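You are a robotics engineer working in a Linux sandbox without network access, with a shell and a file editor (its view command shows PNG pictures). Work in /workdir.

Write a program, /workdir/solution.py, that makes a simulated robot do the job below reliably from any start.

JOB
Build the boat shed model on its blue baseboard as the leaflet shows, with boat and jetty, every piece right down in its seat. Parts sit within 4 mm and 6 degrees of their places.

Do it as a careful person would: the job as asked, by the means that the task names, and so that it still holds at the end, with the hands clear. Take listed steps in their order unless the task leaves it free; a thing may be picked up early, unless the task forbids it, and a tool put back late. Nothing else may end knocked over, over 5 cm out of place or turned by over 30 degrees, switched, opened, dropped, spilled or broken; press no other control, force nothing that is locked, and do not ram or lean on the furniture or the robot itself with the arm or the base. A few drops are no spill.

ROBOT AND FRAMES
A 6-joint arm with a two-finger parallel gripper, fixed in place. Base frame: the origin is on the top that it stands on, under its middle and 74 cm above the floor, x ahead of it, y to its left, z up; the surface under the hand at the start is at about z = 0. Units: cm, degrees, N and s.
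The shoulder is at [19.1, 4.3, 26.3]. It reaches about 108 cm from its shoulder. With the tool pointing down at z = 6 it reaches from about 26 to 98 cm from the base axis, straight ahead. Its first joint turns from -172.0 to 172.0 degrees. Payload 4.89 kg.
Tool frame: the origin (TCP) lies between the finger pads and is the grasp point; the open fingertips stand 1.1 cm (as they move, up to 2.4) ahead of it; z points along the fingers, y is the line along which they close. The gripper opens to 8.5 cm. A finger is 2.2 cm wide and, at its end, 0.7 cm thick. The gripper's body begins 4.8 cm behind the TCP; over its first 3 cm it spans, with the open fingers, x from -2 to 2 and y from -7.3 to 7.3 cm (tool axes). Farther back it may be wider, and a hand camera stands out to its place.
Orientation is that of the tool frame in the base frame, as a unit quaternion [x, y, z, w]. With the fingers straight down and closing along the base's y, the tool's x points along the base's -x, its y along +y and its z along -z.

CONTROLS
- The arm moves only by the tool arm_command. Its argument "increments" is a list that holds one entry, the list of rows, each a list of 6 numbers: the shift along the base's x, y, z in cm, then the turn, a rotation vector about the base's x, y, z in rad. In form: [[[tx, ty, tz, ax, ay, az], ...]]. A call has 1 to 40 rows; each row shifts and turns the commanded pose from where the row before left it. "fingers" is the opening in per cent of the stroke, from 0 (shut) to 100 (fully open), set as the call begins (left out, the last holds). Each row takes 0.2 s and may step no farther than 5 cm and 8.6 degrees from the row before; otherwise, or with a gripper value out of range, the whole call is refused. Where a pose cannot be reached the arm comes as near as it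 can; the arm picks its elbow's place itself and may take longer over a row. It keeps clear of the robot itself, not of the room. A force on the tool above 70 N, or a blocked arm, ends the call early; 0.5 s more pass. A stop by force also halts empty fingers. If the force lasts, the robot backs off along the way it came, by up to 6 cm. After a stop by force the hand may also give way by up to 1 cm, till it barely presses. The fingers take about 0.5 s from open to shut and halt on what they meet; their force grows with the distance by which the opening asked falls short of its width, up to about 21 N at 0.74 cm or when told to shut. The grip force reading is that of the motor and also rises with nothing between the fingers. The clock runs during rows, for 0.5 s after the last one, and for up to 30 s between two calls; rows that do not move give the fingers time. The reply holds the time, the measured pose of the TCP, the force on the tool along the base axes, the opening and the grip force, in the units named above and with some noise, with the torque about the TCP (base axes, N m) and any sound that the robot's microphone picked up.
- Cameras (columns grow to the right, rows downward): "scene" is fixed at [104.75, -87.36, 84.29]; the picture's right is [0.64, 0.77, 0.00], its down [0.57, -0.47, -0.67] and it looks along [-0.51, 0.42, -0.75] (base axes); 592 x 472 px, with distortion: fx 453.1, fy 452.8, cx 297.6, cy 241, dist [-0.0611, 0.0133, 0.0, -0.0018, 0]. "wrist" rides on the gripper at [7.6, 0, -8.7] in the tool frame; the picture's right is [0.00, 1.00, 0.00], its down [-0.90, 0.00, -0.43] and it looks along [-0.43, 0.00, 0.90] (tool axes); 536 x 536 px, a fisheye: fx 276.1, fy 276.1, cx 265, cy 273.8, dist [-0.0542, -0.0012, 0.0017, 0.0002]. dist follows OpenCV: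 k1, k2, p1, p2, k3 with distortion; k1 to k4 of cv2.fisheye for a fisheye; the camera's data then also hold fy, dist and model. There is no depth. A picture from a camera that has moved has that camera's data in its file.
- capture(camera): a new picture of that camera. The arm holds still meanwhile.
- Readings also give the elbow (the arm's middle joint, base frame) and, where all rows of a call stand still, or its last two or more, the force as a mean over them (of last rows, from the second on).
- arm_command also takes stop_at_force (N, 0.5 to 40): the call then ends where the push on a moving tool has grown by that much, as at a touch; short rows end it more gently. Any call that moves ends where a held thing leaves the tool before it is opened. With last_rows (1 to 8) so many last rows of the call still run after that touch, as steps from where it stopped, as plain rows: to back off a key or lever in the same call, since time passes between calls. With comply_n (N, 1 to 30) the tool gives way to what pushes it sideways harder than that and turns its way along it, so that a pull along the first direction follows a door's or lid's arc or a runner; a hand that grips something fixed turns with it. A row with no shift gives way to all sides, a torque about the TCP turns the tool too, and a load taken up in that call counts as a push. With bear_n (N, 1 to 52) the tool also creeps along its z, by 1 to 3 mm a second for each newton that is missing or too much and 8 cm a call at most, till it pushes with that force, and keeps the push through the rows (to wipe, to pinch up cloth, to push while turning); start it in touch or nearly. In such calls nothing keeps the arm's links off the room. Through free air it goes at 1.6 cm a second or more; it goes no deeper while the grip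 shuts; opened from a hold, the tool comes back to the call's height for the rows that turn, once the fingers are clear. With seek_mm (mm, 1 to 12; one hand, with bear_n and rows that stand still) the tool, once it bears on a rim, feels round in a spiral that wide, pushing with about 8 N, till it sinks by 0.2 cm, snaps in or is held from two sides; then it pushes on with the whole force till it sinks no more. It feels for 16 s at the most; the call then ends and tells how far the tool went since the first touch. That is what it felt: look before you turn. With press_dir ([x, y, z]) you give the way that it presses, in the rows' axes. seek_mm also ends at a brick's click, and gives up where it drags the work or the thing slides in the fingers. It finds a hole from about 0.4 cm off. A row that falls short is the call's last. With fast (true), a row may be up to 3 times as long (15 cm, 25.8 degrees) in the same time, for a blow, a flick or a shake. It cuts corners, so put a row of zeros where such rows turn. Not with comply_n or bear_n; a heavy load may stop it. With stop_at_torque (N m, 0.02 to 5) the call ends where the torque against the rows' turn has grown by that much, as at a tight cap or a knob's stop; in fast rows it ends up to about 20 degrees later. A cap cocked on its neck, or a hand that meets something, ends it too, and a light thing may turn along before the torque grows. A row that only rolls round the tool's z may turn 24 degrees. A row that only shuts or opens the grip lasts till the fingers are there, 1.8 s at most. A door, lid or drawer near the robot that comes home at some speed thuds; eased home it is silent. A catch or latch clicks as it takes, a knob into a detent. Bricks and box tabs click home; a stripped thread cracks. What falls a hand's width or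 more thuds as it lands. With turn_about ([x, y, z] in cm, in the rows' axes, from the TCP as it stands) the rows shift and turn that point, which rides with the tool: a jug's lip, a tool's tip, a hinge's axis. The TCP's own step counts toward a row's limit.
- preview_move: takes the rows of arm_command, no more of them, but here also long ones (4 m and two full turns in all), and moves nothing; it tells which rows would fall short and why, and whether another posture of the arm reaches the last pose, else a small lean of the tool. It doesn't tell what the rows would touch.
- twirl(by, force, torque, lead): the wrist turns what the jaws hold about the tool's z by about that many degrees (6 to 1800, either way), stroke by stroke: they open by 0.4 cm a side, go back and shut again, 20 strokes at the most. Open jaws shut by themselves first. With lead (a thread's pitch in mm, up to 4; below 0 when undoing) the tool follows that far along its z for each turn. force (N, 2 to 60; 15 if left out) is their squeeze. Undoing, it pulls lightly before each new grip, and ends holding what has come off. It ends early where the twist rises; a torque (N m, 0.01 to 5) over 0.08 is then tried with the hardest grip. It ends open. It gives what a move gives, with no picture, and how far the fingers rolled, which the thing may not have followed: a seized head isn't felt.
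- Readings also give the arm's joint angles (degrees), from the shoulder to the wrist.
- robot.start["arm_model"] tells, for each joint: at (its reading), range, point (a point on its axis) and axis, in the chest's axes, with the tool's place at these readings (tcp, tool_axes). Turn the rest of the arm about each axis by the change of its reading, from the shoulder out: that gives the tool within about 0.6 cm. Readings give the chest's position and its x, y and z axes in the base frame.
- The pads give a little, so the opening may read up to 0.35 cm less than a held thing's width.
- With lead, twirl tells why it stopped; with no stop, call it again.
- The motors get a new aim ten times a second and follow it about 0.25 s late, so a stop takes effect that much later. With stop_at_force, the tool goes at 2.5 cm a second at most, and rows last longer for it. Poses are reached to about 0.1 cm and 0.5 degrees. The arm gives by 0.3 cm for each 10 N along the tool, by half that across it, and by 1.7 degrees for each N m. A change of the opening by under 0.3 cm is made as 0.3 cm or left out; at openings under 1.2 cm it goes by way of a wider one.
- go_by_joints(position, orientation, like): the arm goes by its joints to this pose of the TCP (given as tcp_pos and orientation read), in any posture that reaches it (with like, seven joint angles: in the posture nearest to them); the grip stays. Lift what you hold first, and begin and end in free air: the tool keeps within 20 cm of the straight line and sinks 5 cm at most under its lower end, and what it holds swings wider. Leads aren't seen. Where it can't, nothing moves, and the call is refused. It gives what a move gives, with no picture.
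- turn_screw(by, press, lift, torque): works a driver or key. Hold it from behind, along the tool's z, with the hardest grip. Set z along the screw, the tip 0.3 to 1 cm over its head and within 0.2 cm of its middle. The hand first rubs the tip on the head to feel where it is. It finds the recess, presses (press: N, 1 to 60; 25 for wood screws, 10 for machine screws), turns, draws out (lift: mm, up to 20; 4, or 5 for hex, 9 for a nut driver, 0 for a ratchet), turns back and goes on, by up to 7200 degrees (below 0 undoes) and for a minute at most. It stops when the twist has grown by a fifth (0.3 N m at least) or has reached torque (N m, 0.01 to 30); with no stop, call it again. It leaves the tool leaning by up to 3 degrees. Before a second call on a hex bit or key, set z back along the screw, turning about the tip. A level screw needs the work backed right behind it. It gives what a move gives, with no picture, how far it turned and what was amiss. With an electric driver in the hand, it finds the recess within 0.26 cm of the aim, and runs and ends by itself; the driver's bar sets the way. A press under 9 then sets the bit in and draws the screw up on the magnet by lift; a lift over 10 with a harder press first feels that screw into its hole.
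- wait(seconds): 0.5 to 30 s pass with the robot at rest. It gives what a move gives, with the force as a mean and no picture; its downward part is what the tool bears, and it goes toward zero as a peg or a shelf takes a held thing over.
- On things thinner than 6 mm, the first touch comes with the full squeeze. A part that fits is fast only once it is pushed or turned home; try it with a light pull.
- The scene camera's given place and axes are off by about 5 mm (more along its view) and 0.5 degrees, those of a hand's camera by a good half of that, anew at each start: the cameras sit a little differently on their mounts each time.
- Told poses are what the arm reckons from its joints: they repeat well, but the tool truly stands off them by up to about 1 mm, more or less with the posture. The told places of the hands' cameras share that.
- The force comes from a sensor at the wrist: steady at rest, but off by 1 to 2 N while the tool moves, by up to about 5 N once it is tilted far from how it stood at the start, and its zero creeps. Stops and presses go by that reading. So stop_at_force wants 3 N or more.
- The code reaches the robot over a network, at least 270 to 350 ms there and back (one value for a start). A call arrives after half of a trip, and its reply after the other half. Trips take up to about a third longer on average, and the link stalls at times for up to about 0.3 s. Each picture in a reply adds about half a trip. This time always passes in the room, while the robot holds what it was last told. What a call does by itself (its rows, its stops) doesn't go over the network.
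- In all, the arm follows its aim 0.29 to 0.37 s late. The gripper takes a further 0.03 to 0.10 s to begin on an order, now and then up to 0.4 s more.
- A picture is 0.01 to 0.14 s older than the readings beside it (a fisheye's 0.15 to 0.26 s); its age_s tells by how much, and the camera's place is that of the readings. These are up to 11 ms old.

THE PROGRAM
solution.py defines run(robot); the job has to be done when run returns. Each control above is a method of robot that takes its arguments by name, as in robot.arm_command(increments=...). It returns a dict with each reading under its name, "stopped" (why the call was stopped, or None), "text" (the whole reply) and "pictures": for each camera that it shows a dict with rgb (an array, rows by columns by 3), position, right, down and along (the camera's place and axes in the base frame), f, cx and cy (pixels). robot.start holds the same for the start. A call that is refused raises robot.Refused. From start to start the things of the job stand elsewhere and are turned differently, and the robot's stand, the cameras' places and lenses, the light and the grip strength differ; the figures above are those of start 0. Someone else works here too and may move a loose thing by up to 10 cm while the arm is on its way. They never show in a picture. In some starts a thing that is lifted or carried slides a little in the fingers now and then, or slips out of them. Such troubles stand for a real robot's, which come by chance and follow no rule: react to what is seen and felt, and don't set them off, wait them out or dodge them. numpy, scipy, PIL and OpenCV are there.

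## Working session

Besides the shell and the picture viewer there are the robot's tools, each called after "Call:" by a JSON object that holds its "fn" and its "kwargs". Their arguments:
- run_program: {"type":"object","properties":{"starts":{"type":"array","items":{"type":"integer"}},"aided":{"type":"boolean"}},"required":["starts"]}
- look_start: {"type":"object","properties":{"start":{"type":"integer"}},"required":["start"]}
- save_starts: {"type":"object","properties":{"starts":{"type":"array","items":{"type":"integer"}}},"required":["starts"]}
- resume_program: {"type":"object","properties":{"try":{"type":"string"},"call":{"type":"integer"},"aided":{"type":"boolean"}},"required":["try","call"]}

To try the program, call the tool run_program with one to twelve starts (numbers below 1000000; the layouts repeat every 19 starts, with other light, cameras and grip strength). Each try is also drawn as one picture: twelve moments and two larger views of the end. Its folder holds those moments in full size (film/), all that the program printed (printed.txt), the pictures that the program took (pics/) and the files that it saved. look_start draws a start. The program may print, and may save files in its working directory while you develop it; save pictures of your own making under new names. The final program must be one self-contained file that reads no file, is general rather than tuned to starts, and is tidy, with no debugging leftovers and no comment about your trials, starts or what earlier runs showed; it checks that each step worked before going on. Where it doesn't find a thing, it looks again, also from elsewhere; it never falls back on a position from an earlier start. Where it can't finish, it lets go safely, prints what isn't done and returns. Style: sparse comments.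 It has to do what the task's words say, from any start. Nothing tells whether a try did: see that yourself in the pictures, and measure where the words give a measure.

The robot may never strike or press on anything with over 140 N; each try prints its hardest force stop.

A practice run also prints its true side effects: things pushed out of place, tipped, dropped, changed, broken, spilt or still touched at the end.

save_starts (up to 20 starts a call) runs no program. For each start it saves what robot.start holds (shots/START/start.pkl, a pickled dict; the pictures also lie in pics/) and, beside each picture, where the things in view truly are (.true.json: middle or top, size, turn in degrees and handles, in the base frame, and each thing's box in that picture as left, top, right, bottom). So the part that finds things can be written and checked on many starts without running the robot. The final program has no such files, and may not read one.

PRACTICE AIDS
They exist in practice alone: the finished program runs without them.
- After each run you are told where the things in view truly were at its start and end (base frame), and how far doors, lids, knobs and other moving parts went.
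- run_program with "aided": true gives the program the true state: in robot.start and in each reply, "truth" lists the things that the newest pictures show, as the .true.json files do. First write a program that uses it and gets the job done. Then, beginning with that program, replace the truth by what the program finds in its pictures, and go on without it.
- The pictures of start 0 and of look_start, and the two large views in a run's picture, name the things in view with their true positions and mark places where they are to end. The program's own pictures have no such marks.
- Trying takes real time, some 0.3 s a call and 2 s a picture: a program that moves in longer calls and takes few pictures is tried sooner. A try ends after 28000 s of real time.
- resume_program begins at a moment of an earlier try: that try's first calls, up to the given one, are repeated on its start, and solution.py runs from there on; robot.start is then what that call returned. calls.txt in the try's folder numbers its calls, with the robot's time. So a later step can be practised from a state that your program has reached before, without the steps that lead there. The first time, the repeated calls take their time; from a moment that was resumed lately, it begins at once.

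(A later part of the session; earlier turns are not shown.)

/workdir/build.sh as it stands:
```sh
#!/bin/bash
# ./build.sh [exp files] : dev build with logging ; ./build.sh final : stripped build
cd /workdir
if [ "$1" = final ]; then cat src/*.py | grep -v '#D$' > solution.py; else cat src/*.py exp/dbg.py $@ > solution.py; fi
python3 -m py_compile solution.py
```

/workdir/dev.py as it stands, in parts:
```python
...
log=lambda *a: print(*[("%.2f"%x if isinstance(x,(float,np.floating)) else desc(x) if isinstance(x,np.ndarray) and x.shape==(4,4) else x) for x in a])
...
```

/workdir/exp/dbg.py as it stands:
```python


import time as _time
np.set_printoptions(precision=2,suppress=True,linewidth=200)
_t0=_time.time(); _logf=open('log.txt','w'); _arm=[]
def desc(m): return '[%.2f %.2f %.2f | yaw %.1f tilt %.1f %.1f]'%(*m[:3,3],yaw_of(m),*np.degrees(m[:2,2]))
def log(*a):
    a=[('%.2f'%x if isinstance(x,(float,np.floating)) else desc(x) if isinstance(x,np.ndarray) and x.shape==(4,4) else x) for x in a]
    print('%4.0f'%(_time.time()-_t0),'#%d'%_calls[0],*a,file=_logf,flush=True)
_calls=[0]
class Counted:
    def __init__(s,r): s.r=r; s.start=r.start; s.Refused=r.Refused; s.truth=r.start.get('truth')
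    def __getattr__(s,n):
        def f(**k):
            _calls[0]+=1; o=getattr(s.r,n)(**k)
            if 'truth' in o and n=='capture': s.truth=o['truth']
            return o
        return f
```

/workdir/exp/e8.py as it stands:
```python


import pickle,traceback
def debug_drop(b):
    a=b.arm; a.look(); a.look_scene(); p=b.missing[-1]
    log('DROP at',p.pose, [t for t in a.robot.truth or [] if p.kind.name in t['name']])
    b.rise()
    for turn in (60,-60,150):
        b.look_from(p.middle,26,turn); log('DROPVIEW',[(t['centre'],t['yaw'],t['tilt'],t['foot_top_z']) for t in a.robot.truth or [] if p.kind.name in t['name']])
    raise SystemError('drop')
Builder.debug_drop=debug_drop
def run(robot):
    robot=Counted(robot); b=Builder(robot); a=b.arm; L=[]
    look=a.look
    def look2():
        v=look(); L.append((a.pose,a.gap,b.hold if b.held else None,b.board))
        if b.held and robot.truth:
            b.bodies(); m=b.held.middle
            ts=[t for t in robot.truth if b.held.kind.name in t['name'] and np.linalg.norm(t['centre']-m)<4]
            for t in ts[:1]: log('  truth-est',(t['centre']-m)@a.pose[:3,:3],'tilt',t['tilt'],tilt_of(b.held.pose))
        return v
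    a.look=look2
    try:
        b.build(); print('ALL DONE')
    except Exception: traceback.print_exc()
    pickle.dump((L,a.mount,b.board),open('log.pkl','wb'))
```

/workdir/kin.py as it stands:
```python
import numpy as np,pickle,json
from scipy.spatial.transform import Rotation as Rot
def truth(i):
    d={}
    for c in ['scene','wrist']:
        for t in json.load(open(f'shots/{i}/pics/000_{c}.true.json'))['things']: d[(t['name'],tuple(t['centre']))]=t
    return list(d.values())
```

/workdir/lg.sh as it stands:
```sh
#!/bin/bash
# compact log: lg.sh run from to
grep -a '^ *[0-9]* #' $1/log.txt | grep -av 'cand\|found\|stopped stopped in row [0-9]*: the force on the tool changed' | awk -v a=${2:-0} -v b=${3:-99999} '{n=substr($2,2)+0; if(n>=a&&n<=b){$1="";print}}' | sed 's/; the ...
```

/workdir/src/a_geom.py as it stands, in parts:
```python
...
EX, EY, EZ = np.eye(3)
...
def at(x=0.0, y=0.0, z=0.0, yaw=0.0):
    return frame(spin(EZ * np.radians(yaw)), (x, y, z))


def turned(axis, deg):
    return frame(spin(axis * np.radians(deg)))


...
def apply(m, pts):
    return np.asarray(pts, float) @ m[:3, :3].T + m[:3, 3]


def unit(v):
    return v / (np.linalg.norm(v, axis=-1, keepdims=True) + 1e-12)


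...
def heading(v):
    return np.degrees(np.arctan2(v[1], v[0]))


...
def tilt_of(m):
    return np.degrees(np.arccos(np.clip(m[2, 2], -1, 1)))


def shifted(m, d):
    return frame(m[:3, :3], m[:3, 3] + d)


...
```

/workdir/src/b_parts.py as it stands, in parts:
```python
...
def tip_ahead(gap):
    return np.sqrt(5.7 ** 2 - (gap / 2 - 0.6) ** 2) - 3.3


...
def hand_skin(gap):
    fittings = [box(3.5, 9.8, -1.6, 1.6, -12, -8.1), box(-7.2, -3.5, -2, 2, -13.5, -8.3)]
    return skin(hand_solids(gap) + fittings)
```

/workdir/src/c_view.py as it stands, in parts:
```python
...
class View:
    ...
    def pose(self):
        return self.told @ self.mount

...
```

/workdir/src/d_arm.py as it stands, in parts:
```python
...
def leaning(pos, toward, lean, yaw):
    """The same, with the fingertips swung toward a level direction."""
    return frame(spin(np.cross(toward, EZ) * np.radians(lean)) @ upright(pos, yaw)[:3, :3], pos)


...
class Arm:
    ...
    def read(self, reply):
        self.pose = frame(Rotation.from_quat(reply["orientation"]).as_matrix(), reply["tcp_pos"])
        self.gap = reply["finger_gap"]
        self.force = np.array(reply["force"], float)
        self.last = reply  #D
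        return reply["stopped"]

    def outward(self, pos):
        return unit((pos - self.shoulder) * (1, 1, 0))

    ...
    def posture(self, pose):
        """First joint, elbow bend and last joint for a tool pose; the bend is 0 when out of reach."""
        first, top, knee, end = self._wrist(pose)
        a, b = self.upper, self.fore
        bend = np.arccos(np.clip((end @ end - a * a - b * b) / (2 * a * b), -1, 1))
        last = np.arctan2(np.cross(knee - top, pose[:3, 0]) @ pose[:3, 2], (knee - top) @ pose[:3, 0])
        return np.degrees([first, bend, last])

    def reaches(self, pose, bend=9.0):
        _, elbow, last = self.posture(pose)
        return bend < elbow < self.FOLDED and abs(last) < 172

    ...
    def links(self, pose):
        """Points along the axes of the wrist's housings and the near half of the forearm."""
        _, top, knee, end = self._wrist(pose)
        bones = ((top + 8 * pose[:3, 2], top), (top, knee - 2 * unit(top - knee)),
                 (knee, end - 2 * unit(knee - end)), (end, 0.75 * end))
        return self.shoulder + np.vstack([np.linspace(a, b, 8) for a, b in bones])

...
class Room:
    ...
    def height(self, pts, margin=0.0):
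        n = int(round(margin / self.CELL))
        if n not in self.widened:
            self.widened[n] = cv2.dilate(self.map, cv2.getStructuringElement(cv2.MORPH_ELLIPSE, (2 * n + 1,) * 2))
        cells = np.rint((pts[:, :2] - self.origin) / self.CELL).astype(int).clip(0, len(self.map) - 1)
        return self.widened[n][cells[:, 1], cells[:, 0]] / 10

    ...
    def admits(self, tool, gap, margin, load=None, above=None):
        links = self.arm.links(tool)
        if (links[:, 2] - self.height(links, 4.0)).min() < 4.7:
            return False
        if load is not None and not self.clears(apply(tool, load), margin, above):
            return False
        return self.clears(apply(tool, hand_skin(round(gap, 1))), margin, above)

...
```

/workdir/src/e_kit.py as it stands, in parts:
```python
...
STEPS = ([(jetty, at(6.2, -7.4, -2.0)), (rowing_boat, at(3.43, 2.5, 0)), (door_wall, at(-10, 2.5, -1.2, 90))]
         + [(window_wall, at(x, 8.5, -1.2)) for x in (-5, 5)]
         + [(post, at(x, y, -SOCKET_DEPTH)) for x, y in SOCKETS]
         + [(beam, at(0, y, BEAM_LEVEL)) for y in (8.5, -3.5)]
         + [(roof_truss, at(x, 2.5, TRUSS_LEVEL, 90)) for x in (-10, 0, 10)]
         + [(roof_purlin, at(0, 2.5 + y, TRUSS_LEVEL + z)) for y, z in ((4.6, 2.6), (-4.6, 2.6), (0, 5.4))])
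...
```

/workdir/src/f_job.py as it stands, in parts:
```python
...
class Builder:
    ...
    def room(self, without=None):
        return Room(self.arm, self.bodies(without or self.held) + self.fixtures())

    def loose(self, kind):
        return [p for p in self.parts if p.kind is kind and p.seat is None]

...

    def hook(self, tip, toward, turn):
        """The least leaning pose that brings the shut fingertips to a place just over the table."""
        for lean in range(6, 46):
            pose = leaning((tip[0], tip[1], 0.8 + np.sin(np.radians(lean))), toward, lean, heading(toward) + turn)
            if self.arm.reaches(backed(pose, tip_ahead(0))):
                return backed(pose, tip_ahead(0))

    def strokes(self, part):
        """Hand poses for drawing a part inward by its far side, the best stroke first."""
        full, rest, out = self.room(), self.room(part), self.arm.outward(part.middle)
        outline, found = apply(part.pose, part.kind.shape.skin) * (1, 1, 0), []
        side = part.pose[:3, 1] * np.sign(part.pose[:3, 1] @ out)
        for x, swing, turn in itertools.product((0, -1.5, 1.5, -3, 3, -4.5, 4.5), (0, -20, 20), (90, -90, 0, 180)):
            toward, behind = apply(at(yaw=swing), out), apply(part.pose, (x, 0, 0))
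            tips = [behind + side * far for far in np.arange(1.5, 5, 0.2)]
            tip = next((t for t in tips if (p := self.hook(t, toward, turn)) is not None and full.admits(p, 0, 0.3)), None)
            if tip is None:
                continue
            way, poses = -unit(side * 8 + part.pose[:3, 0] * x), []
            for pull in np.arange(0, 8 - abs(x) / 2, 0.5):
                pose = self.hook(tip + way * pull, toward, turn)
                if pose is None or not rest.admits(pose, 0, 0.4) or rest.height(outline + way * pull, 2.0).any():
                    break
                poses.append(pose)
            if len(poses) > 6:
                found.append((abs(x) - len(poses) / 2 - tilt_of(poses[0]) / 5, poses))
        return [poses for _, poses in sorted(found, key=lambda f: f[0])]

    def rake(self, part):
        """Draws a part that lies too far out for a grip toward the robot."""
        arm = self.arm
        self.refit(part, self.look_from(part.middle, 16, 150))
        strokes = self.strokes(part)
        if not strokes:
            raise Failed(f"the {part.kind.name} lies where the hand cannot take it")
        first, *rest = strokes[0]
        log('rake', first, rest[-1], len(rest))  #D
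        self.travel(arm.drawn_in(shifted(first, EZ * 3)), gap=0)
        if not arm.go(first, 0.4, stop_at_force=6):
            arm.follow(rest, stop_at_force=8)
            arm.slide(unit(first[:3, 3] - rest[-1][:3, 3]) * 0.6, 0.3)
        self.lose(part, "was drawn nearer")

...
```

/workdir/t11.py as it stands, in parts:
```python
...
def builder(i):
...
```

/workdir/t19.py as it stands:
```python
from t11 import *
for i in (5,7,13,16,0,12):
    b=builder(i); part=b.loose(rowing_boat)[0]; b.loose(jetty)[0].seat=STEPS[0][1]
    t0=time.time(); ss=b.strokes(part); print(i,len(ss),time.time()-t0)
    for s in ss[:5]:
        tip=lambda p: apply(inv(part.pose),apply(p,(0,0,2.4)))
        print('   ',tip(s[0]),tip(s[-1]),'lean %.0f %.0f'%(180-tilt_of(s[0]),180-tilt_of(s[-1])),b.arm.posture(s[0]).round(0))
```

```bash
cd /workdir; sed -i 's/0.8 + np.sin(np.radians(lean))), toward/1.2 + np.sin(np.radians(lean))), toward/; s/full.admits(p, 0, 0.3)), None)/full.admits(p, 0, 0.2, above=0.1)), None)/; s/np.arange(1.5, 5, 0.2)/np.arange(1.6, 4.6, 0.2)/' src/f_job.py; python3 t19.py; cat > t21.py <<'E'
from t11 import *
for i in (5,16):
    b=builder(i); part=b.loose(rowing_boat)[0]; b.loose(jetty)[0].seat=STEPS[0][1]
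    full,rest,out=b.room(),b.room(part),b.arm.outward(part.middle)
    side = part.pose[:3, 1] * np.sign(part.pose[:3, 1] @ out)
    for x in (-4.5,4.5,5.2):
      for swing in (0,-20,20):
        for turn in (0,180,90):
          for far in np.arange(1.6,4.6,.2):
            p=b.hook(apply(part.pose,(x,0,0))+side*far,apply(at(yaw=swing),out),turn)
            if p is None: print(i,x,swing,turn,'noreach at',far); break
            pts=apply(p,hand_skin(0)); d=pts[:,2]-full.height(pts,.2); k=d.argmin()
            own=full.height(pts,.2)[k]
            if abs(own-2.3)>.1 or d[k]>.1:
                l=b.arm.links(p); print(i,x,swing,turn,'far %.1f lean %.0f'%(far,180-tilt_of(p)),'min',d[k].round(2),hand_skin(0)[k],own,'links',(l[:,2]-full.height(l,4)).min().round(1)); break
E
python3 t21.py
```

```text
5 0 5.330841779708862
7 0 5.254022121429443
13 7 5.237307071685791
    [ 4.494 -3.417  1.748] [1.8   1.382 1.545] lean 35 22 [-59.  11.  86.]
    [ 4.494 -3.417  1.748] [1.8   1.382 1.545] lean 35 22 [-59.  11.  -4.]
    [ 4.494 -3.618  1.762] [1.8   1.182 1.562] lean 36 23 [-59.  11. -94.]
    [ 4.5   -3.219  1.762] [1.804 1.581 1.562] lean 36 23 [-62.  11. 156.]
    [ 4.488 -2.815  1.791] [1.796 1.984 1.562] lean 38 23 [-55.   9. 105.]
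16 0 5.084256649017334
0 0 1.8917160034179688
12 63 3.0917582511901855
    [0.    4.011 1.529] [0.    0.507 1.377] lean 21 12 [-61.   9.  82.]
    [0.    3.811 1.529] [0.    0.307 1.377] lean 21 12 [-61.  12.  -8.]
    [0.    4.011 1.529] [0.    0.507 1.377] lean 21 12 [-61.   9. -98.]
    [-0.004  3.811  1.545] [-0.002  0.307  1.394] lean 22 13 [-63.  11. 151.]
    [0.004 4.012 1.562] [0.002 0.507 1.394] lean 23 13 [-58.  10. 103.]
5 -4.5 0 0 noreach at 1.6
5 -4.5 0 180 noreach at 4.199999999999999
5 -4.5 0 90 noreach at 4.199999999999999
5 -4.5 -20 0 noreach at 2.5999999999999996
5 -4.5 -20 180 noreach at 2.5999999999999996
5 -4.5 -20 90 noreach at 2.5999999999999996
5 -4.5 20 0 noreach at 3.5999999999999996
5 -4.5 20 180 far 1.6 lean 35 min -1.98 [  9.8   1.6 -12. ] 9.9 links 5.5
5 -4.5 20 90 noreach at 3.5999999999999996
5 4.5 0 0 far 3.2 lean 40 min 0.15 [-1.1   -0.409  0.654] 2.3 links 2.8
5 4.5 0 180 far 3.2 lean 40 min 0.15 [1.1   0.311 0.654] 2.3 links 2.8
5 4.5 0 90 far 3.8 lean 44 min 0.26 [ 0.8   -1.45   0.043] 2.3 links 1.0
5 4.5 -20 0 noreach at 3.1999999999999997
5 4.5 -20 180 far 1.6 lean 37 min -3.24 [  9.8  -1.6 -11.1] 9.9 links 4.1
5 4.5 -20 90 noreach at 3.1999999999999997
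5 4.5 20 0 noreach at 3.1999999999999997
5 4.5 20 180 noreach at 3.1999999999999997
5 4.5 20 90 noreach at 3.1999999999999997
5 5.2 0 0 far 3.0 lean 39 min 0.4 [-0.8   -1.2    0.602] 2.3 links 3.2
5 5.2 0 180 far 3.0 lean 39 min 0.4 [0.8   1.45  0.602] 2.3 links 3.2
5 5.2 0 90 far 3.6 lean 43 min 0.29 [ 0.8   -1.45   0.043] 2.3 links 1.4
5 5.2 -20 0 noreach at 3.1999999999999997
5 5.2 -20 180 far 1.6 lean 37 min -2.87 [  9.8    -0.889 -11.567] 9.9 links 4.1
5 5.2 -20 90 noreach at 3.1999999999999997
5 5.2 20 0 far 3.0 lean 45 min 0.29 [-0.8   -1.2    0.602] 2.3 links 11.4
5 5.2 20 180 noreach at 3.1999999999999997
5 5.2 20 90 noreach at 3.1999999999999997
16 -4.5 0 0 noreach at 1.6
16 -4.5 0 180 noreach at 3.7999999999999994
16 -4.5 0 90 noreach at 3.7999999999999994
16 -4.5 -20 0 noreach at 2.4
16 -4.5 -20 180 noreach at 2.4
16 -4.5 -20 90 noreach at 2.4
16 -4.5 20 0 noreach at 3.1999999999999997
16 -4.5 20 180 noreach at 3.1999999999999997
16 -4.5 20 90 noreach at 3.1999999999999997
16 4.5 0 0 far 3.4 lean 40 min 0.59 [-1.1   -0.311  0.083] 2.3 links 2.8
16 4.5 0 180 far 3.4 lean 40 min 0.38 [0.8   1.45  0.602] 2.3 links 2.8
16 4.5 0 90 far 3.8 lean 42 min 0.33 [ 0.8   -1.45   0.043] 2.3 links 1.9
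16 4.5 -20 0 noreach at 3.3999999999999995
16 4.5 -20 180 noreach at 3.3999999999999995
16 4.5 -20 90 noreach at 3.3999999999999995
16 4.5 20 0 noreach at 3.3999999999999995
16 4.5 20 180 noreach at 3.3999999999999995
16 4.5 20 90 noreach at 3.3999999999999995
16 5.2 0 0 far 3.0 lean 38 min 0.42 [-0.8   -1.325  0.602] 2.3 links 3.7
16 5.2 0 180 far 1.6 lean 32 min -1.43 [  9.8  -1.6 -11.7] 9.9 links 6.2
16 5.2 0 90 far 3.4 lean 40 min 0.39 [ 0.8   -1.45   0.043] 2.3 links 2.8
16 5.2 -20 0 far 3.0 lean 43 min 0.29 [-1.1   -0.02   0.368] 2.3 links 2.8
16 5.2 -20 180 far 3.0 lean 43 min 0.5 [ 1.1   -0.311  0.083] 2.3 links 2.8
16 5.2 -20 90 noreach at 3.3999999999999995
16 5.2 20 0 far 3.0 lean 43 min 0.33 [-0.8   -1.325  0.602] 2.3 links 2.3
16 5.2 20 180 far 3.0 lean 43 min 0.33 [0.8   1.45  0.602] 2.3 links 2.3
16 5.2 20 90 far 3.2 lean 45 min 0.23 [ 0.8   -1.45   0.043] 2.3 links 1.4
```

```bash
cd /workdir; python3 - <<'E'
s=open('src/f_job.py').read()
i=s.index('    def hook(self'); j=s.index('    def rake(self')
s=s[:i]+'''    def hook(self, tip, swing, turn):
        """The least leaning pose that brings the open hand's outer fingertip to a place just over the table."""
        out = self.arm.outward(tip)
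        toward = apply(at(yaw=swing), out)
        for lean in range(0, 50, 2):
            pose = leaning((tip[0], tip[1], 1.4 + np.sin(np.radians(lean))), toward, lean, heading(toward) + turn)
            outer = np.sign(pose[:3, 1] @ out)
            pose = pose @ turned(EX, -6 * outer) @ at(0, -4.6 * outer, -tip_ahead(8.5))
            if self.arm.reaches(pose):
                return pose

    def strokes(self, part):
        """Hand poses for drawing a part inward by its far side, the best stroke first."""
        full, rest = self.room(), self.room(part)
        outline, found = apply(part.pose, part.kind.shape.skin) * (1, 1, 0), []
        side = part.pose[:3, 1] * np.sign(part.pose[:3, 1] @ self.arm.outward(part.middle))
        for x, swing, turn in itertools.product((0, -1.5, 1.5, -3, 3, -4, 4), (-30, 30, -45, 45, -60, 60), (0, 180)):
            for far in np.arange(2.0, 4.6, 0.25):
                tip = apply(part.pose, (x, 0, 0)) + side * far
                first = self.hook(tip, swing, turn)
                if first is None or full.admits(first, 8.5, 0.2, above=0.1):
                    break
            else:
                continue
            way, poses = -unit(side * 10 + part.pose[:3, 0] * x), []
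            for pull in np.arange(0, 8 - abs(x) / 2, 0.5):
                pose = self.hook(tip + way * pull, swing, turn)
                if pose is None or not rest.admits(pose, 8.5, 0.4, above=0.1) or rest.height(outline + way * pull, 2.0).any():
                    break
                poses.append(pose)
            if len(poses) > 6:
                found.append((abs(x) - len(poses) / 2 - tilt_of(poses[0]) / 5, poses))
                log('stroke',x,swing,turn,far,len(poses),180-tilt_of(poses[0]),180-tilt_of(poses[-1]),self.arm.posture(poses[0]).round(),found[-1][0])  #D
        return [poses for _, poses in sorted(found, key=lambda f: f[0])]

'''+s[j:]
s=s.replace("shifted(first, EZ * 3)), gap=0)","shifted(first, EZ * 3)), gap=8.5)")
open('src/f_job.py','w').write(s)
E
cat > t19.py <<'E'
from t11 import *
for i in (5,7,13,16):
    b=builder(i); part=b.loose(rowing_boat)[0]; b.loose(jetty)[0].seat=STEPS[0][1]
    t0=time.time(); ss=b.strokes(part); print(i,len(ss),time.time()-t0)
E
python3 t19.py
```

```text
stroke 3 45 0 2.75 13 36.43 11.65 [-71.  10. 131.] -32.21
stroke 3 45 180 2.75 13 36.43 11.65 [-71.  10. -49.] -32.21
stroke 4 45 0 2.50 12 36.43 13.40 [-72.  13. 131.] -30.71
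stroke 4 45 180 2.50 12 36.43 13.40 [-72.  13. -49.] -30.71
stroke 4 60 0 2.00 11 46.30 11.65 [-76.  10. 115.] -28.24
stroke 4 60 180 2.00 11 46.30 11.65 [-76.  10. -65.] -28.24
5 6 1.7062702178955078
stroke -4 -45 0 2.75 12 32.50 15.21 [ -61.   10. -146.] -31.50
stroke -4 -45 180 2.75 7 32.50 22.76 [-61.  10.  34.] -29.00
stroke -4 45 0 3.75 10 36.43 20.85 [-67.  13. 131.] -29.71
stroke -4 45 180 3.75 12 36.43 18.94 [-67.  13. -49.] -30.71
7 4 1.3225739002227783
stroke 3 -30 0 2.75 12 32.50 15.21 [ -60.   13. -162.] -32.50
stroke 3 -30 180 2.75 12 32.50 15.21 [-60.  13.  18.] -32.50
stroke 3 30 0 3.25 13 32.50 15.21 [-60.  10. 147.] -33.00
stroke 3 30 180 3.50 9 34.46 20.85 [-60.  12. -33.] -30.61
stroke 3 -45 0 2.50 12 32.50 13.40 [ -57.   10. -146.] -32.50
stroke 3 -45 180 2.50 12 32.50 13.40 [-57.  10.  34.] -32.50
stroke 3 45 0 3.25 13 34.46 13.40 [-63.  12. 131.] -32.61
stroke 4 -30 0 2.50 12 30.54 15.21 [ -60.   14. -162.] -31.89
stroke 4 -30 180 2.25 12 28.58 13.40 [-60.  12.  19.] -32.28
stroke 4 30 0 3.00 12 30.54 17.06 [-59.  11. 146.] -31.89
stroke 4 30 180 3.00 9 30.54 18.94 [-59.  11. -34.] -30.39
stroke 4 -45 0 2.00 12 28.58 11.65 [ -58.   12. -146.] -32.28
stroke 4 -45 180 2.00 12 28.58 11.65 [-58.  12.  34.] -32.28
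stroke 4 45 0 3.00 12 30.54 13.40 [-62.   9. 130.] -31.89
13 14 1.6328587532043457
stroke 4 45 0 2.25 12 32.50 11.65 [-67.  11. 131.] -31.50
16 1 1.6433498859405518
```

```bash
cd /workdir; ./build.sh exp/e8.py
```

```text
(no output)
```

Call:
{"fn": "run_program", "kwargs": {"starts": [8,5,13], "aided": true}}

```text
start 8: the program ran to its end; ended at 608 s after 276 calls; force stops 0; side effects: none; picture: runs/014_start8/film.png
truly, at the start (base frame, cm): boat shed baseboard middle [34.6, -49.6, 1.9], turned 130.0 degrees; model post middle [52.6, -75.0, 6.2], turned 135.0 degrees; model post middle [49.2, -71.7, 6.2], turned 135.0 degrees; model post middle [45.9, -68.4, 6.2], turned 135.0 degrees; model post middle [56.0, -71.6, 6.2], turned 135.0 degrees; model post middle [52.6, -68.3, 6.2], turned 135.0 degrees; model post middle [49.3, -65.0, 6.2], turned 135.0 degrees; model window wall middle [65.8, -55.1, 4.7], turned 135.0 degrees; model window wall middle [62.2, -58.7, 4.7], turned 135.0 degrees; model door wall middle [58.7, -62.2, 4.7], turned 135.0 degrees; model rowing boat middle [35.1, -83.6, 1.2], turned -113.0 degrees; model jetty middle [72.6, -67.7, 1.9], turned -180.0 degrees; model wall beam middle [49.0, -30.1, 0.6], turned 133.0 degrees; model wall beam middle [46.0, -36.9, 0.6], turned 140.0 degrees; model roof truss middle [19.5, -35.0, 3.8], turned 135.0 degrees; model roof truss middle [15.6, -31.1, 3.8], turned 135.0 degrees
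truly, at the end (base frame, cm): boat shed baseboard middle [34.6, -49.6, 1.9], turned 130.0 degrees; model post middle [52.6, -75.0, 6.2], turned 135.0 degrees; model post middle [43.8, -54.9, 6.8], turned 40.0 degrees; model post middle [28.1, -55.1, 6.8], turned 130.0 degrees; model post middle [55.9, -71.6, 6.2], turned 136.0 degrees; model post middle [21.6, -47.5, 6.8], turned 130.0 degrees; model post middle [34.6, -62.7, 6.8], turned 130.0 degrees; model window wall middle [24.9, -51.3, 6.0], turned 131.0 degrees; model window wall middle [31.3, -58.9, 6.0], turned 130.0 degrees; model door wall middle [39.2, -58.8, 6.0], turned 40.0 degrees; model rowing boat middle [30.5, -48.6, 4.2], turned 130.0 degrees; model jetty middle [36.2, -40.1, 2.9], turned 130.0 degrees; model wall beam middle [49.0, -30.1, 0.6], turned 133.0 degrees; model wall beam middle [46.0, -36.9, 0.6], turned 140.0 degrees; model roof truss middle [19.5, -35.0, 3.8], turned 135.0 degrees; model roof truss middle [15.6, -31.1, 3.8], turned 135.0 degrees
Traceback (most recent call last):
  File "solution.py", line 1393, in fit_part
    self.advance(kind, seat)
    ~~~~~~~~~~~~^^^^^^^^^^^^
  File "solution.py", line 1380, in advance
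    return self.insert(seat)
           ~~~~~~~~~~~^^^^^^
  File "solution.py", line 1323, in insert
    self.travel(self.over(seat, max(self.built_height() - 3 - seat[2, 3], kind.entry) + 1.8))
    ~~~~~~~~~~~^^^^^^^^^^^^^^^^^^^^^^^^^^^^^^^^^^^^^^^^^^^^^^^^^^^^^^^^^^^^^^^^^^^^^^^^^^^^^^
  File "solution.py", line 993, in travel
    return self.checked(arm.follow(poses, gap=gap))
           ~~~~~~~~~~~~^^^^^^^^^^^^^^^^^^^^^^^^^^^^
  File "solution.py", line 982, in checked
    self.check_grip()
    ~~~~~~~~~~~~~~~^^
  File "solution.py", line 979, in check_grip
    self.lose(self.held, "slipped out of the fingers")
    ~~~~~~~~~^^^^^^^^^^^^^^^^^^^^^^^^^^^^^^^^^^^^^^^^^
  File "solution.py", line 973, in lose
    raise Failed(f"the {part.kind.name} {why}")
<run_path>.Failed: the post slipped out of the fingers

During handling of the above exception, another exception occurred:

Traceback (most recent call last):
  File "solution.py", line 1450, in run
    b.build(); print('ALL DONE')
    ~~~~~~~^^
  File "solution.py", line 1407, in build
    self.fit_part(kind, seat)
    ~~~~~~~~~~~~~^^^^^^^^^^^^
  File "solution.py", line 1397, in fit_part
    if 'slipped' in str(failure): self.debug_drop()  #D
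                                  ~~~~~~~~~~~~~~~^^
  File "solution.py", line 1436, in debug_drop
    raise SystemError('drop')
SystemError: drop

start 5: the program ran to its end; ended at 1246 s after 558 calls; force stops 0; side effects: none; picture: runs/014_start5/film.png
truly, at the start (base frame, cm): boat shed baseboard middle [32.2, -48.2, 1.9], turned 132.0 degrees; model post middle [52.5, -75.0, 6.2], turned 135.0 degrees; model post middle [49.2, -71.7, 6.2], turned 135.0 degrees; model post middle [45.9, -68.4, 6.2], turned 135.0 degrees; model post middle [55.9, -71.6, 6.2], turned 135.0 degrees; model post middle [52.6, -68.3, 6.2], turned 135.0 degrees; model post middle [49.3, -65.0, 6.2], turned 135.0 degrees; model window wall middle [65.8, -55.2, 4.7], turned 135.0 degrees; model window wall middle [62.2, -58.7, 4.7], turned 135.0 degrees; model door wall middle [58.7, -62.2, 4.7], turned 135.0 degrees; model rowing boat middle [60.6, -87.6, 1.2], turned -148.0 degrees; model jetty middle [77.3, -65.2, 1.9], turned 59.0 degrees; model wall beam middle [56.5, -41.1, 0.6], turned 136.0 degrees; model wall beam middle [49.7, -41.4, 0.6], turned 129.0 degrees; model roof truss middle [19.4, -35.0, 3.8], turned 135.0 degrees; model roof truss middle [15.6, -31.1, 3.8], turned 135.0 degrees
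truly, at the end (base frame, cm): boat shed baseboard middle [32.2, -48.2, 1.9], turned 132.0 degrees; model post middle [28.0, -38.4, 6.8], turned 132.0 degrees; model post middle [41.5, -53.2, 6.8], turned 42.0 degrees; model post middle [34.7, -45.8, 6.8], turned -138.0 degrees; model window wall middle [22.5, -50.2, 6.0], turned 132.0 degrees; model window wall middle [29.2, -57.6, 6.0], turned 132.0 degrees; model door wall middle [37.1, -57.2, 6.0], turned 42.0 degrees; model rowing boat middle [28.0, -47.4, 4.2], turned 132.0 degrees; model jetty middle [33.4, -38.6, 2.9], turned 132.0 degrees; model wall beam middle [34.7, -45.8, 11.1], turned 132.0 degrees; model wall beam middle [25.9, -54.0, 11.1], turned 133.0 degrees; model roof truss middle [37.0, -57.3, 15.0], turned 133.0 degrees; model roof truss middle [30.3, -49.9, 15.0], turned 132.0 degrees; model roof truss middle [23.5, -42.5, 15.0], turned 132.0 degrees; model roof beam middle [33.6, -46.8, 15.2], turned -48.0 degrees; model roof beam middle [30.3, -49.9, 18.0], turned -48.0 degrees
ALL DONE

start 13: the program ran to its end; ended at 669 s after 305 calls; force stops 0; side effects: none; picture: runs/014_start13/film.png
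truly, at the start (base frame, cm): boat shed baseboard middle [38.8, -50.7, 1.9], turned 132.0 degrees; model post middle [52.6, -75.0, 6.2], turned 135.0 degrees; model post middle [49.2, -71.7, 6.2], turned 135.0 degrees; model post middle [45.9, -68.4, 6.2], turned 135.0 degrees; model post middle [56.0, -71.6, 6.2], turned 135.0 degrees; model post middle [52.6, -68.3, 6.2], turned 135.0 degrees; model post middle [49.3, -65.0, 6.2], turned 135.0 degrees; model window wall middle [65.8, -55.1, 4.7], turned 135.0 degrees; model window wall middle [62.2, -58.7, 4.7], turned 135.0 degrees; model door wall middle [58.7, -62.2, 4.7], turned 135.0 degrees; model rowing boat middle [67.4, -83.2, 1.2], turned 55.0 degrees; model jetty middle [74.4, -69.0, 1.9], turned 124.0 degrees; model wall beam middle [51.0, -34.0, 0.6], turned 129.0 degrees; model wall beam middle [47.1, -37.7, 0.6], turned 135.0 degrees; model roof truss middle [19.5, -35.0, 3.8], turned 135.0 degrees; model roof truss middle [15.6, -31.1, 3.8], turned 135.0 degrees
truly, at the end (base frame, cm): boat shed baseboard middle [38.8, -50.7, 1.9], turned 132.0 degrees; model post middle [52.6, -75.0, 6.2], turned 135.0 degrees; model post middle [49.8, -72.6, 6.2], turned 135.0 degrees; model post middle [32.5, -56.3, 6.8], turned 132.0 degrees; model post middle [56.0, -71.6, 6.2], turned 135.0 degrees; model post middle [39.1, -63.8, 6.8], turned 132.0 degrees; model window wall middle [35.8, -60.1, 6.0], turned 131.0 degrees; model door wall middle [43.6, -59.8, 6.0], turned 41.0 degrees; model rowing boat middle [34.7, -49.8, 4.2], turned 131.0 degrees; model jetty middle [40.3, -41.2, 2.9], turned 131.0 degrees; model wall beam middle [51.0, -34.0, 0.6], turned 129.0 degrees; model wall beam middle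 [47.1, -37.7, 0.6], turned 135.0 degrees; model roof truss middle [19.5, -35.0, 3.8], turned 135.0 degrees; model roof truss middle [15.6, -31.1, 3.8], turned 135.0 degrees; model roof truss middle [11.7, -27.2, 3.8], turned 135.0 degrees; model roof beam middle [33.8, -14.7, 1.0], turned -33.0 degrees
Traceback (most recent call last):
  File "solution.py", line 1393, in fit_part
    self.advance(kind, seat)
    ~~~~~~~~~~~~^^^^^^^^^^^^
  File "solution.py", line 1380, in advance
    return self.insert(seat)
           ~~~~~~~~~~~^^^^^^
  File "solution.py", line 1323, in insert
    self.travel(self.over(seat, max(self.built_height() - 3 - seat[2, 3], kind.entry) + 1.8))
    ~~~~~~~~~~~^^^^^^^^^^^^^^^^^^^^^^^^^^^^^^^^^^^^^^^^^^^^^^^^^^^^^^^^^^^^^^^^^^^^^^^^^^^^^^
  File "solution.py", line 993, in travel
    return self.checked(arm.follow(poses, gap=gap))
           ~~~~~~~~~~~~^^^^^^^^^^^^^^^^^^^^^^^^^^^^
  File "solution.py", line 982, in checked
    self.check_grip()
    ~~~~~~~~~~~~~~~^^
  File "solution.py", line 979, in check_grip
    self.lose(self.held, "slipped out of the fingers")
    ~~~~~~~~~^^^^^^^^^^^^^^^^^^^^^^^^^^^^^^^^^^^^^^^^^
  File "solution.py", line 973, in lose
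    raise Failed(f"the {part.kind.name} {why}")
<run_path>.Failed: the post slipped out of the fingers

During handling of the above exception, another exception occurred:

Traceback (most recent call last):
  File "solution.py", line 1450, in run
    b.build(); print('ALL DONE')
    ~~~~~~~^^
  File "solution.py", line 1407, in build
    self.fit_part(kind, seat)
    ~~~~~~~~~~~~~^^^^^^^^^^^^
  File "solution.py", line 1397, in fit_part
    if 'slipped' in str(failure): self.debug_drop()  #D
                                  ~~~~~~~~~~~~~~~^^
  File "solution.py", line 1436, in debug_drop
    raise SystemError('drop')
SystemError: drop
```

```bash
cd /workdir; ls runs | tail -4
```

```text
013_start8
014_start13
014_start5
014_start8
```

View /workdir/runs/014_start5/film.png

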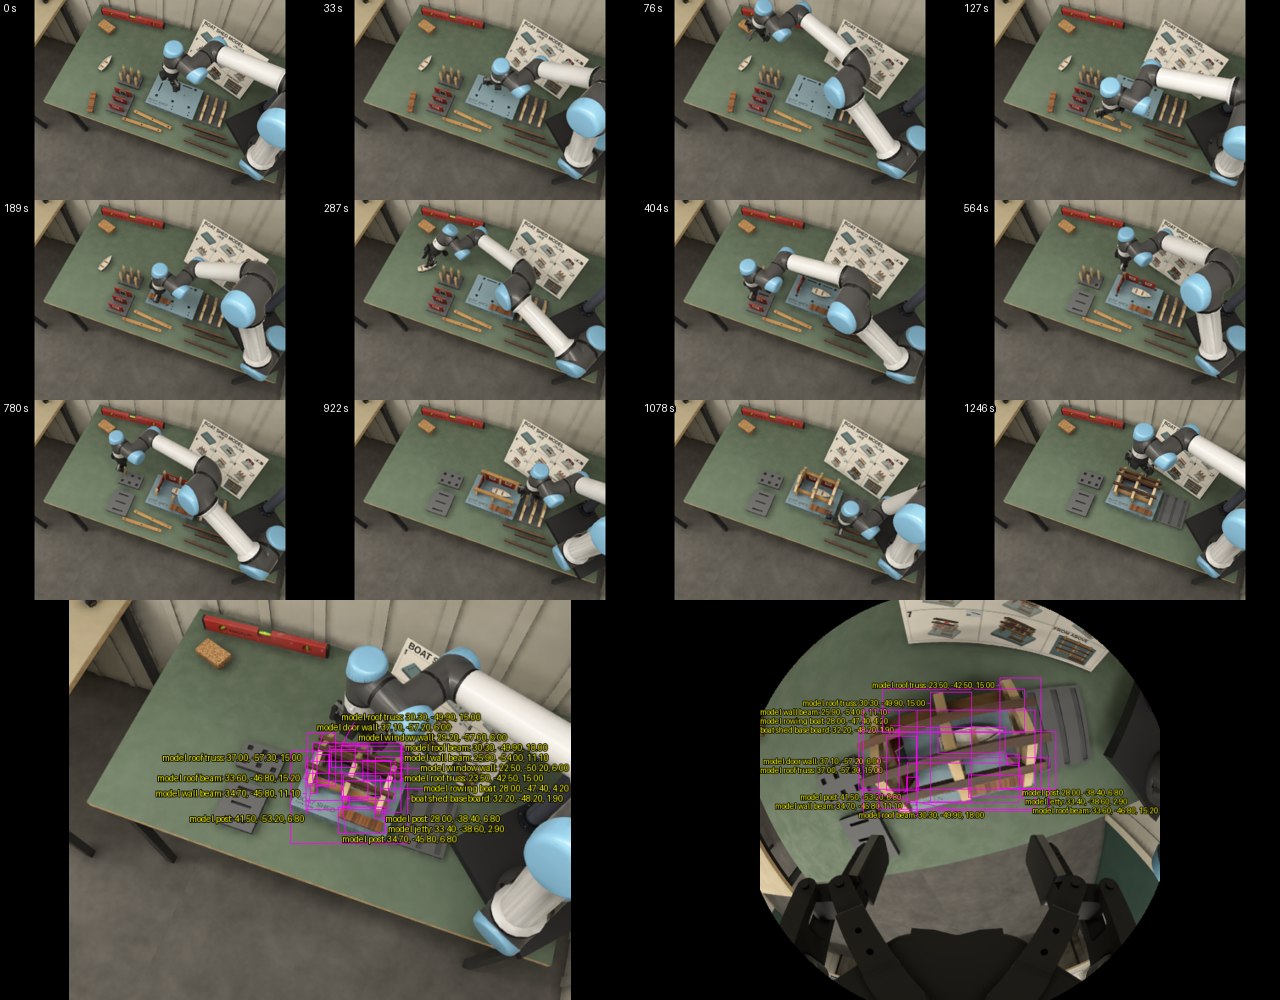

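```bash
cd /workdir; for s in 8 13; do echo == $s; grep -a -n 'TROUBLE\|DROP\|stopped' runs/014_start$s/log.txt | grep -av 'force on the tool changed' | cut -c1-420; ./lg.sh runs/014_start$s 0 999 200 | tail -14 | head -7;  done; echo; grep -a 'TROUBLE\|preview\|rake\|plan\|staged\|aim reset' runs/014_start5/log.txt | cut -c1-170
```

```text
== 8
235: 525 #265 stopped stopped in row 6: the held thing left the tool; the commanded pose is now the measured one [-0.4  0.1  0. ]
236: 525 #265 TROUBLE the post slipped out of the fingers
237: 528 #267 DROP at [55.89 -71.66 11.97 | yaw 135.0 tilt -0.1 0.1] [{'name': 'model post', 'centre': [52.6, -75.0, 6.2], 'size': [1.4, 1.4, 11.6], 'yaw': 135.0, 'tilt': 0, 'foot_top_z': [0.4, 12.0]}, {'name': 'model post', 'centre': [43.8, -54.9, 6.8], 'size': [1.4, 1.4, 11.6], 'yaw': 40.0, 'tilt': 0, 'foot_top_z': [1.0, 12.6]}, {'name': 'model post', 'centre': [28.1, -55.1, 6.8], 'size': [1.4, 1.4, 11.6], 'yaw': 1
238: 531 #270 DROPVIEW [([52.6, -75.0, 6.2], 135.0, 0, [0.4, 12.0]), ([43.8, -54.9, 6.8], 40.0, 0, [1.0, 12.6]), ([28.1, -55.1, 6.8], 130.0, 0, [1.0, 12.6]), ([55.9, -71.6, 6.2], 136.0, 0, [0.4, 12.0]), ([21.6, -47.5, 6.8], 130.0, 0, [1.0, 12.6]), ([34.6, -62.7, 6.8], 130.0, 0, [1.0, 12.6])]
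239: 537 #273 DROPVIEW [([52.6, -75.0, 6.2], 135.0, 0, [0.4, 12.0]), ([43.8, -54.9, 6.8], 40.0, 0, [1.0, 12.6]), ([28.1, -55.1, 6.8], 130.0, 0, [1.0, 12.6]), ([55.9, -71.6, 6.2], 136.0, 0, [0.4, 12.0]), ([21.6, -47.5, 6.8], 130.0, 0, [1.0, 12.6]), ([34.6, -62.7, 6.8], 130.0, 0, [1.0, 12.6])]
240: 543 #276 DROPVIEW [([52.6, -75.0, 6.2], 135.0, 0, [0.4, 12.0]), ([43.8, -54.9, 6.8], 40.0, 0, [1.0, 12.6]), ([28.1, -55.1, 6.8], 130.0, 0, [1.0, 12.6]), ([55.9, -71.6, 6.2], 136.0, 0, [0.4, 12.0]), ([21.6, -47.5, 6.8], 130.0, 0, [1.0, 12.6]), ([34.6, -62.7, 6.8], 130.0, 0, [1.0, 12.6])]
 #252 board [-0.03 -0.00 -0.01 | yaw -0.0 tilt -0.1 0.1] 0.97 258 [0.94 1. 0.96]
 #252 seated [-0.02 0.06 0.04 -0.03 0.06 0.03] [-0.7 0.2 1. ]
 #255 board [0.02 -0.02 0.02 | yaw 0.0 tilt 0.0 -0.1] 0.98 290 [0.96 1. 0.97]
 #255 after [-0.00 -0.02 0.04 | yaw -0.1 tilt 0.0 -0.0] 0.91 0.96
 #256 plan post ((0, 0, 7.2), 0, 0, 0, 0.0, 0.0) 2.70 True
 #259 refit post [-0.02 -0.08 0.01 | yaw 2.2 tilt -0.1 0.0] 0.96 190 [0.97 1. 1. 1. 1. 0.93] 0.99
 #262 gripped 1.40 [0.2 0.4 1.4] [-0.01 -0.06 -0.02 | yaw -0.1 tilt 0.1 -0.1]
== 13
83: 203 #98 TROUBLE the boat was drawn nearer
245: 564 #294 stopped stopped in row 8: the held thing left the tool; the commanded pose is now the measured one [ 0.4  0.7 -0.4]
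246: 564 #294 TROUBLE the post slipped out of the fingers
247: 566 #296 DROP at [49.21 -70.41 14.06 | yaw 127.2 tilt -0.1 -0.0] [{'name': 'model post', 'centre': [52.6, -75.0, 6.2], 'size': [1.4, 1.4, 11.6], 'yaw': 135.0, 'tilt': 0, 'foot_top_z': [0.4, 12.0]}, {'name': 'model post', 'centre': [49.8, -72.6, 6.2], 'size': [1.4, 1.4, 11.6], 'yaw': 135.0, 'tilt': 13, 'foot_top_z': [0.4, 12.0]}, {'name': 'model post', 'centre': [32.5, -56.3, 6.8], 'size': [1.4, 1.4, 11.6], 'yaw'
248: 569 #299 DROPVIEW [([52.6, -75.0, 6.2], 135.0, 0, [0.4, 12.0]), ([49.8, -72.6, 6.2], 135.0, 13, [0.4, 12.0]), ([32.5, -56.3, 6.8], 132.0, 0, [1.0, 12.6]), ([56.0, -71.6, 6.2], 135.0, 0, [0.4, 12.0]), ([25.8, -48.9, 6.8], 132.0, 0, [1.0, 12.6]), ([39.1, -63.8, 6.8], 132.0, 0, [1.0, 12.6])]
249: 573 #302 DROPVIEW [([52.6, -75.0, 6.2], 135.0, 0, [0.4, 12.0]), ([49.8, -72.6, 6.2], 135.0, 13, [0.4, 12.0]), ([32.5, -56.3, 6.8], 132.0, 0, [1.0, 12.6]), ([56.0, -71.6, 6.2], 135.0, 0, [0.4, 12.0]), ([25.8, -48.9, 6.8], 132.0, 0, [1.0, 12.6]), ([39.1, -63.8, 6.8], 132.0, 0, [1.0, 12.6])]
250: 578 #305 DROPVIEW [([52.6, -75.0, 6.2], 135.0, 0, [0.4, 12.0]), ([49.8, -72.6, 6.2], 135.0, 13, [0.4, 12.0]), ([32.5, -56.3, 6.8], 132.0, 0, [1.0, 12.6]), ([56.0, -71.6, 6.2], 135.0, 0, [0.4, 12.0]), ([39.1, -63.8, 6.8], 132.0, 0, [1.0, 12.6])]
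 #281 board [0.01 0.01 0.01 | yaw -0.1 tilt 0.0 0.1] 0.92 162 [0.92 0.94 0.99]
 #281 seated [-0.05 0. 0.01 -0.05 0. 0.01] [0.2 0.9 0.9]
 #284 board [0.00 -0.03 -0.05 | yaw 0.0 tilt 0.0 -0.0] 0.96 250 [0.96 0.93 1. ]
 #284 after [-0.00 0.01 -0.11 | yaw 0.1 tilt -0.3 -0.1] 1.00 1.00
 #285 plan post ((0, 0, 7.2), 0, 0, 0, 0.0, 0.0) 3.60 True
 #288 refit post [0.02 0.06 -0.00 | yaw -1.2 tilt -0.1 0.0] 0.94 189 [0.92 1. 1. 1. 0.91 0.97] 1.00
 #291 gripped 1.40 [0.2 0.9 0.1] [-0.02 -0.03 0.07 | yaw 0.2 tilt -0.2 0.1]

 126 #61 plan jetty ((0, 0, 3.4), np.float64(1.2431074487337024), 0, 6, -10, 0) 5.40 False
 148 #73 staged [-7.02 -7.02 0.07 | yaw -0.3 tilt 0.1 0.2]
 151 #76 plan jetty ((0, 0, 3.4), np.float64(1.0), 0, 0, 0, 0) 5.40 True
 199 #99 rake [60.27 -86.93 2.47 | yaw -14.7 tilt 30.9 -14.3] [58.87 -81.18 2.16 | yaw -13.8 tilt 8.2 -8.2] 12
 214 #105 TROUBLE the boat was drawn nearer
 232 #114 plan boat ((-0.9, 0, 1.7), np.float64(0.643479152903726), 0, 40, 0, 0) 6.00 False
 262 #126 staged [-6.99 -7.01 0.05 | yaw -0.4 tilt 0.2 0.2]
 265 #129 plan boat ((-0.9, 0, 1.7), np.float64(1.2), 0, 0, 0, 0) 6.00 True
 298 #149 plan door wall ((0, 0, 6.0), 0, 0, 0, 0.0, 0.0) 2.80 True
 341 #170 plan window wall ((0, 0, 6.0), 0, 0, 0, 0.0, 0.0) 2.80 True
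 385 #191 plan window wall ((0, 0, 6.0), 0, 0, 0, 0.0, 0.0) 2.80 True
 428 #213 plan post ((0, 0, 8.5), 0, 0, 0, 0.0, 0.0) 3.60 True
 450 #226 TROUBLE the baseboard is not where it was
 492 #248 plan post ((0, 0, 7.2), 0, 0, 0, 0.0, 0.0) 3.60 True
 537 #270 plan post ((0, 0, 7.2), 0, 0, 0, 0.0, 0.0) 2.70 True
 579 #291 plan post ((0, 0, 7.2), 0, 0, 0, 0.0, 0.0) 3.60 True
 617 #312 plan post ((0, 0, 7.2), 0, 0, 0, 0.0, 0.0) 3.60 True
 657 #333 plan post ((0, 0, 7.2), 0, 0, 0, 0.0, 0.0) 3.60 True
 704 #354 plan beam ((0, 0, 0.25), 0, 0, 0, 0.0, 0.0) 4.00 True
 749 #378 plan beam ((0, 0, 0.25), 0, 0, 0, 0.0, 0.0) 4.00 True
 800 #403 plan truss ((0, 0, 3.4), 0, 0, 0, 0.0, 0.0) 3.60 True
 844 #426 plan truss ((0, 0, 3.4), 0, 0, 0, 0.0, 0.0) 3.60 True
 891 #450 plan truss ((0, 0, 4.2), 0, 0, 0, 0.0, 0.0) 3.60 True
 933 #474 preview would fall short: row 5 (row 5: the arm would meet the robot's body; short by 3.3 cm and 0.0 degrees; no clear posture reaches the last pose from here; 
 933 #475 plan purlin ((-2.6, 0, 0.35), 0, 180, 0, 0.0, 0.0) 1.90 True
 988 #502 plan purlin ((-2.6, 0, 0.35), 0, 180, 0, 0.0, 0.0) 3.40 True
1044 #528 preview would fall short: row 7 (row 7: the arm would meet the robot's body; short by 2.8 cm and 0.0 degrees; no clear posture reaches the last pose from here; 
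1044 #529 preview would fall short: row 4 (row 4: the arm would meet the robot's body; short by 3.1 cm and 0.0 degrees; no clear posture reaches the last pose from here; 
1044 #530 plan purlin ((-7, 0, 0.35), 0, 180, 0, 0.0, 0.0) 3.40 True
```

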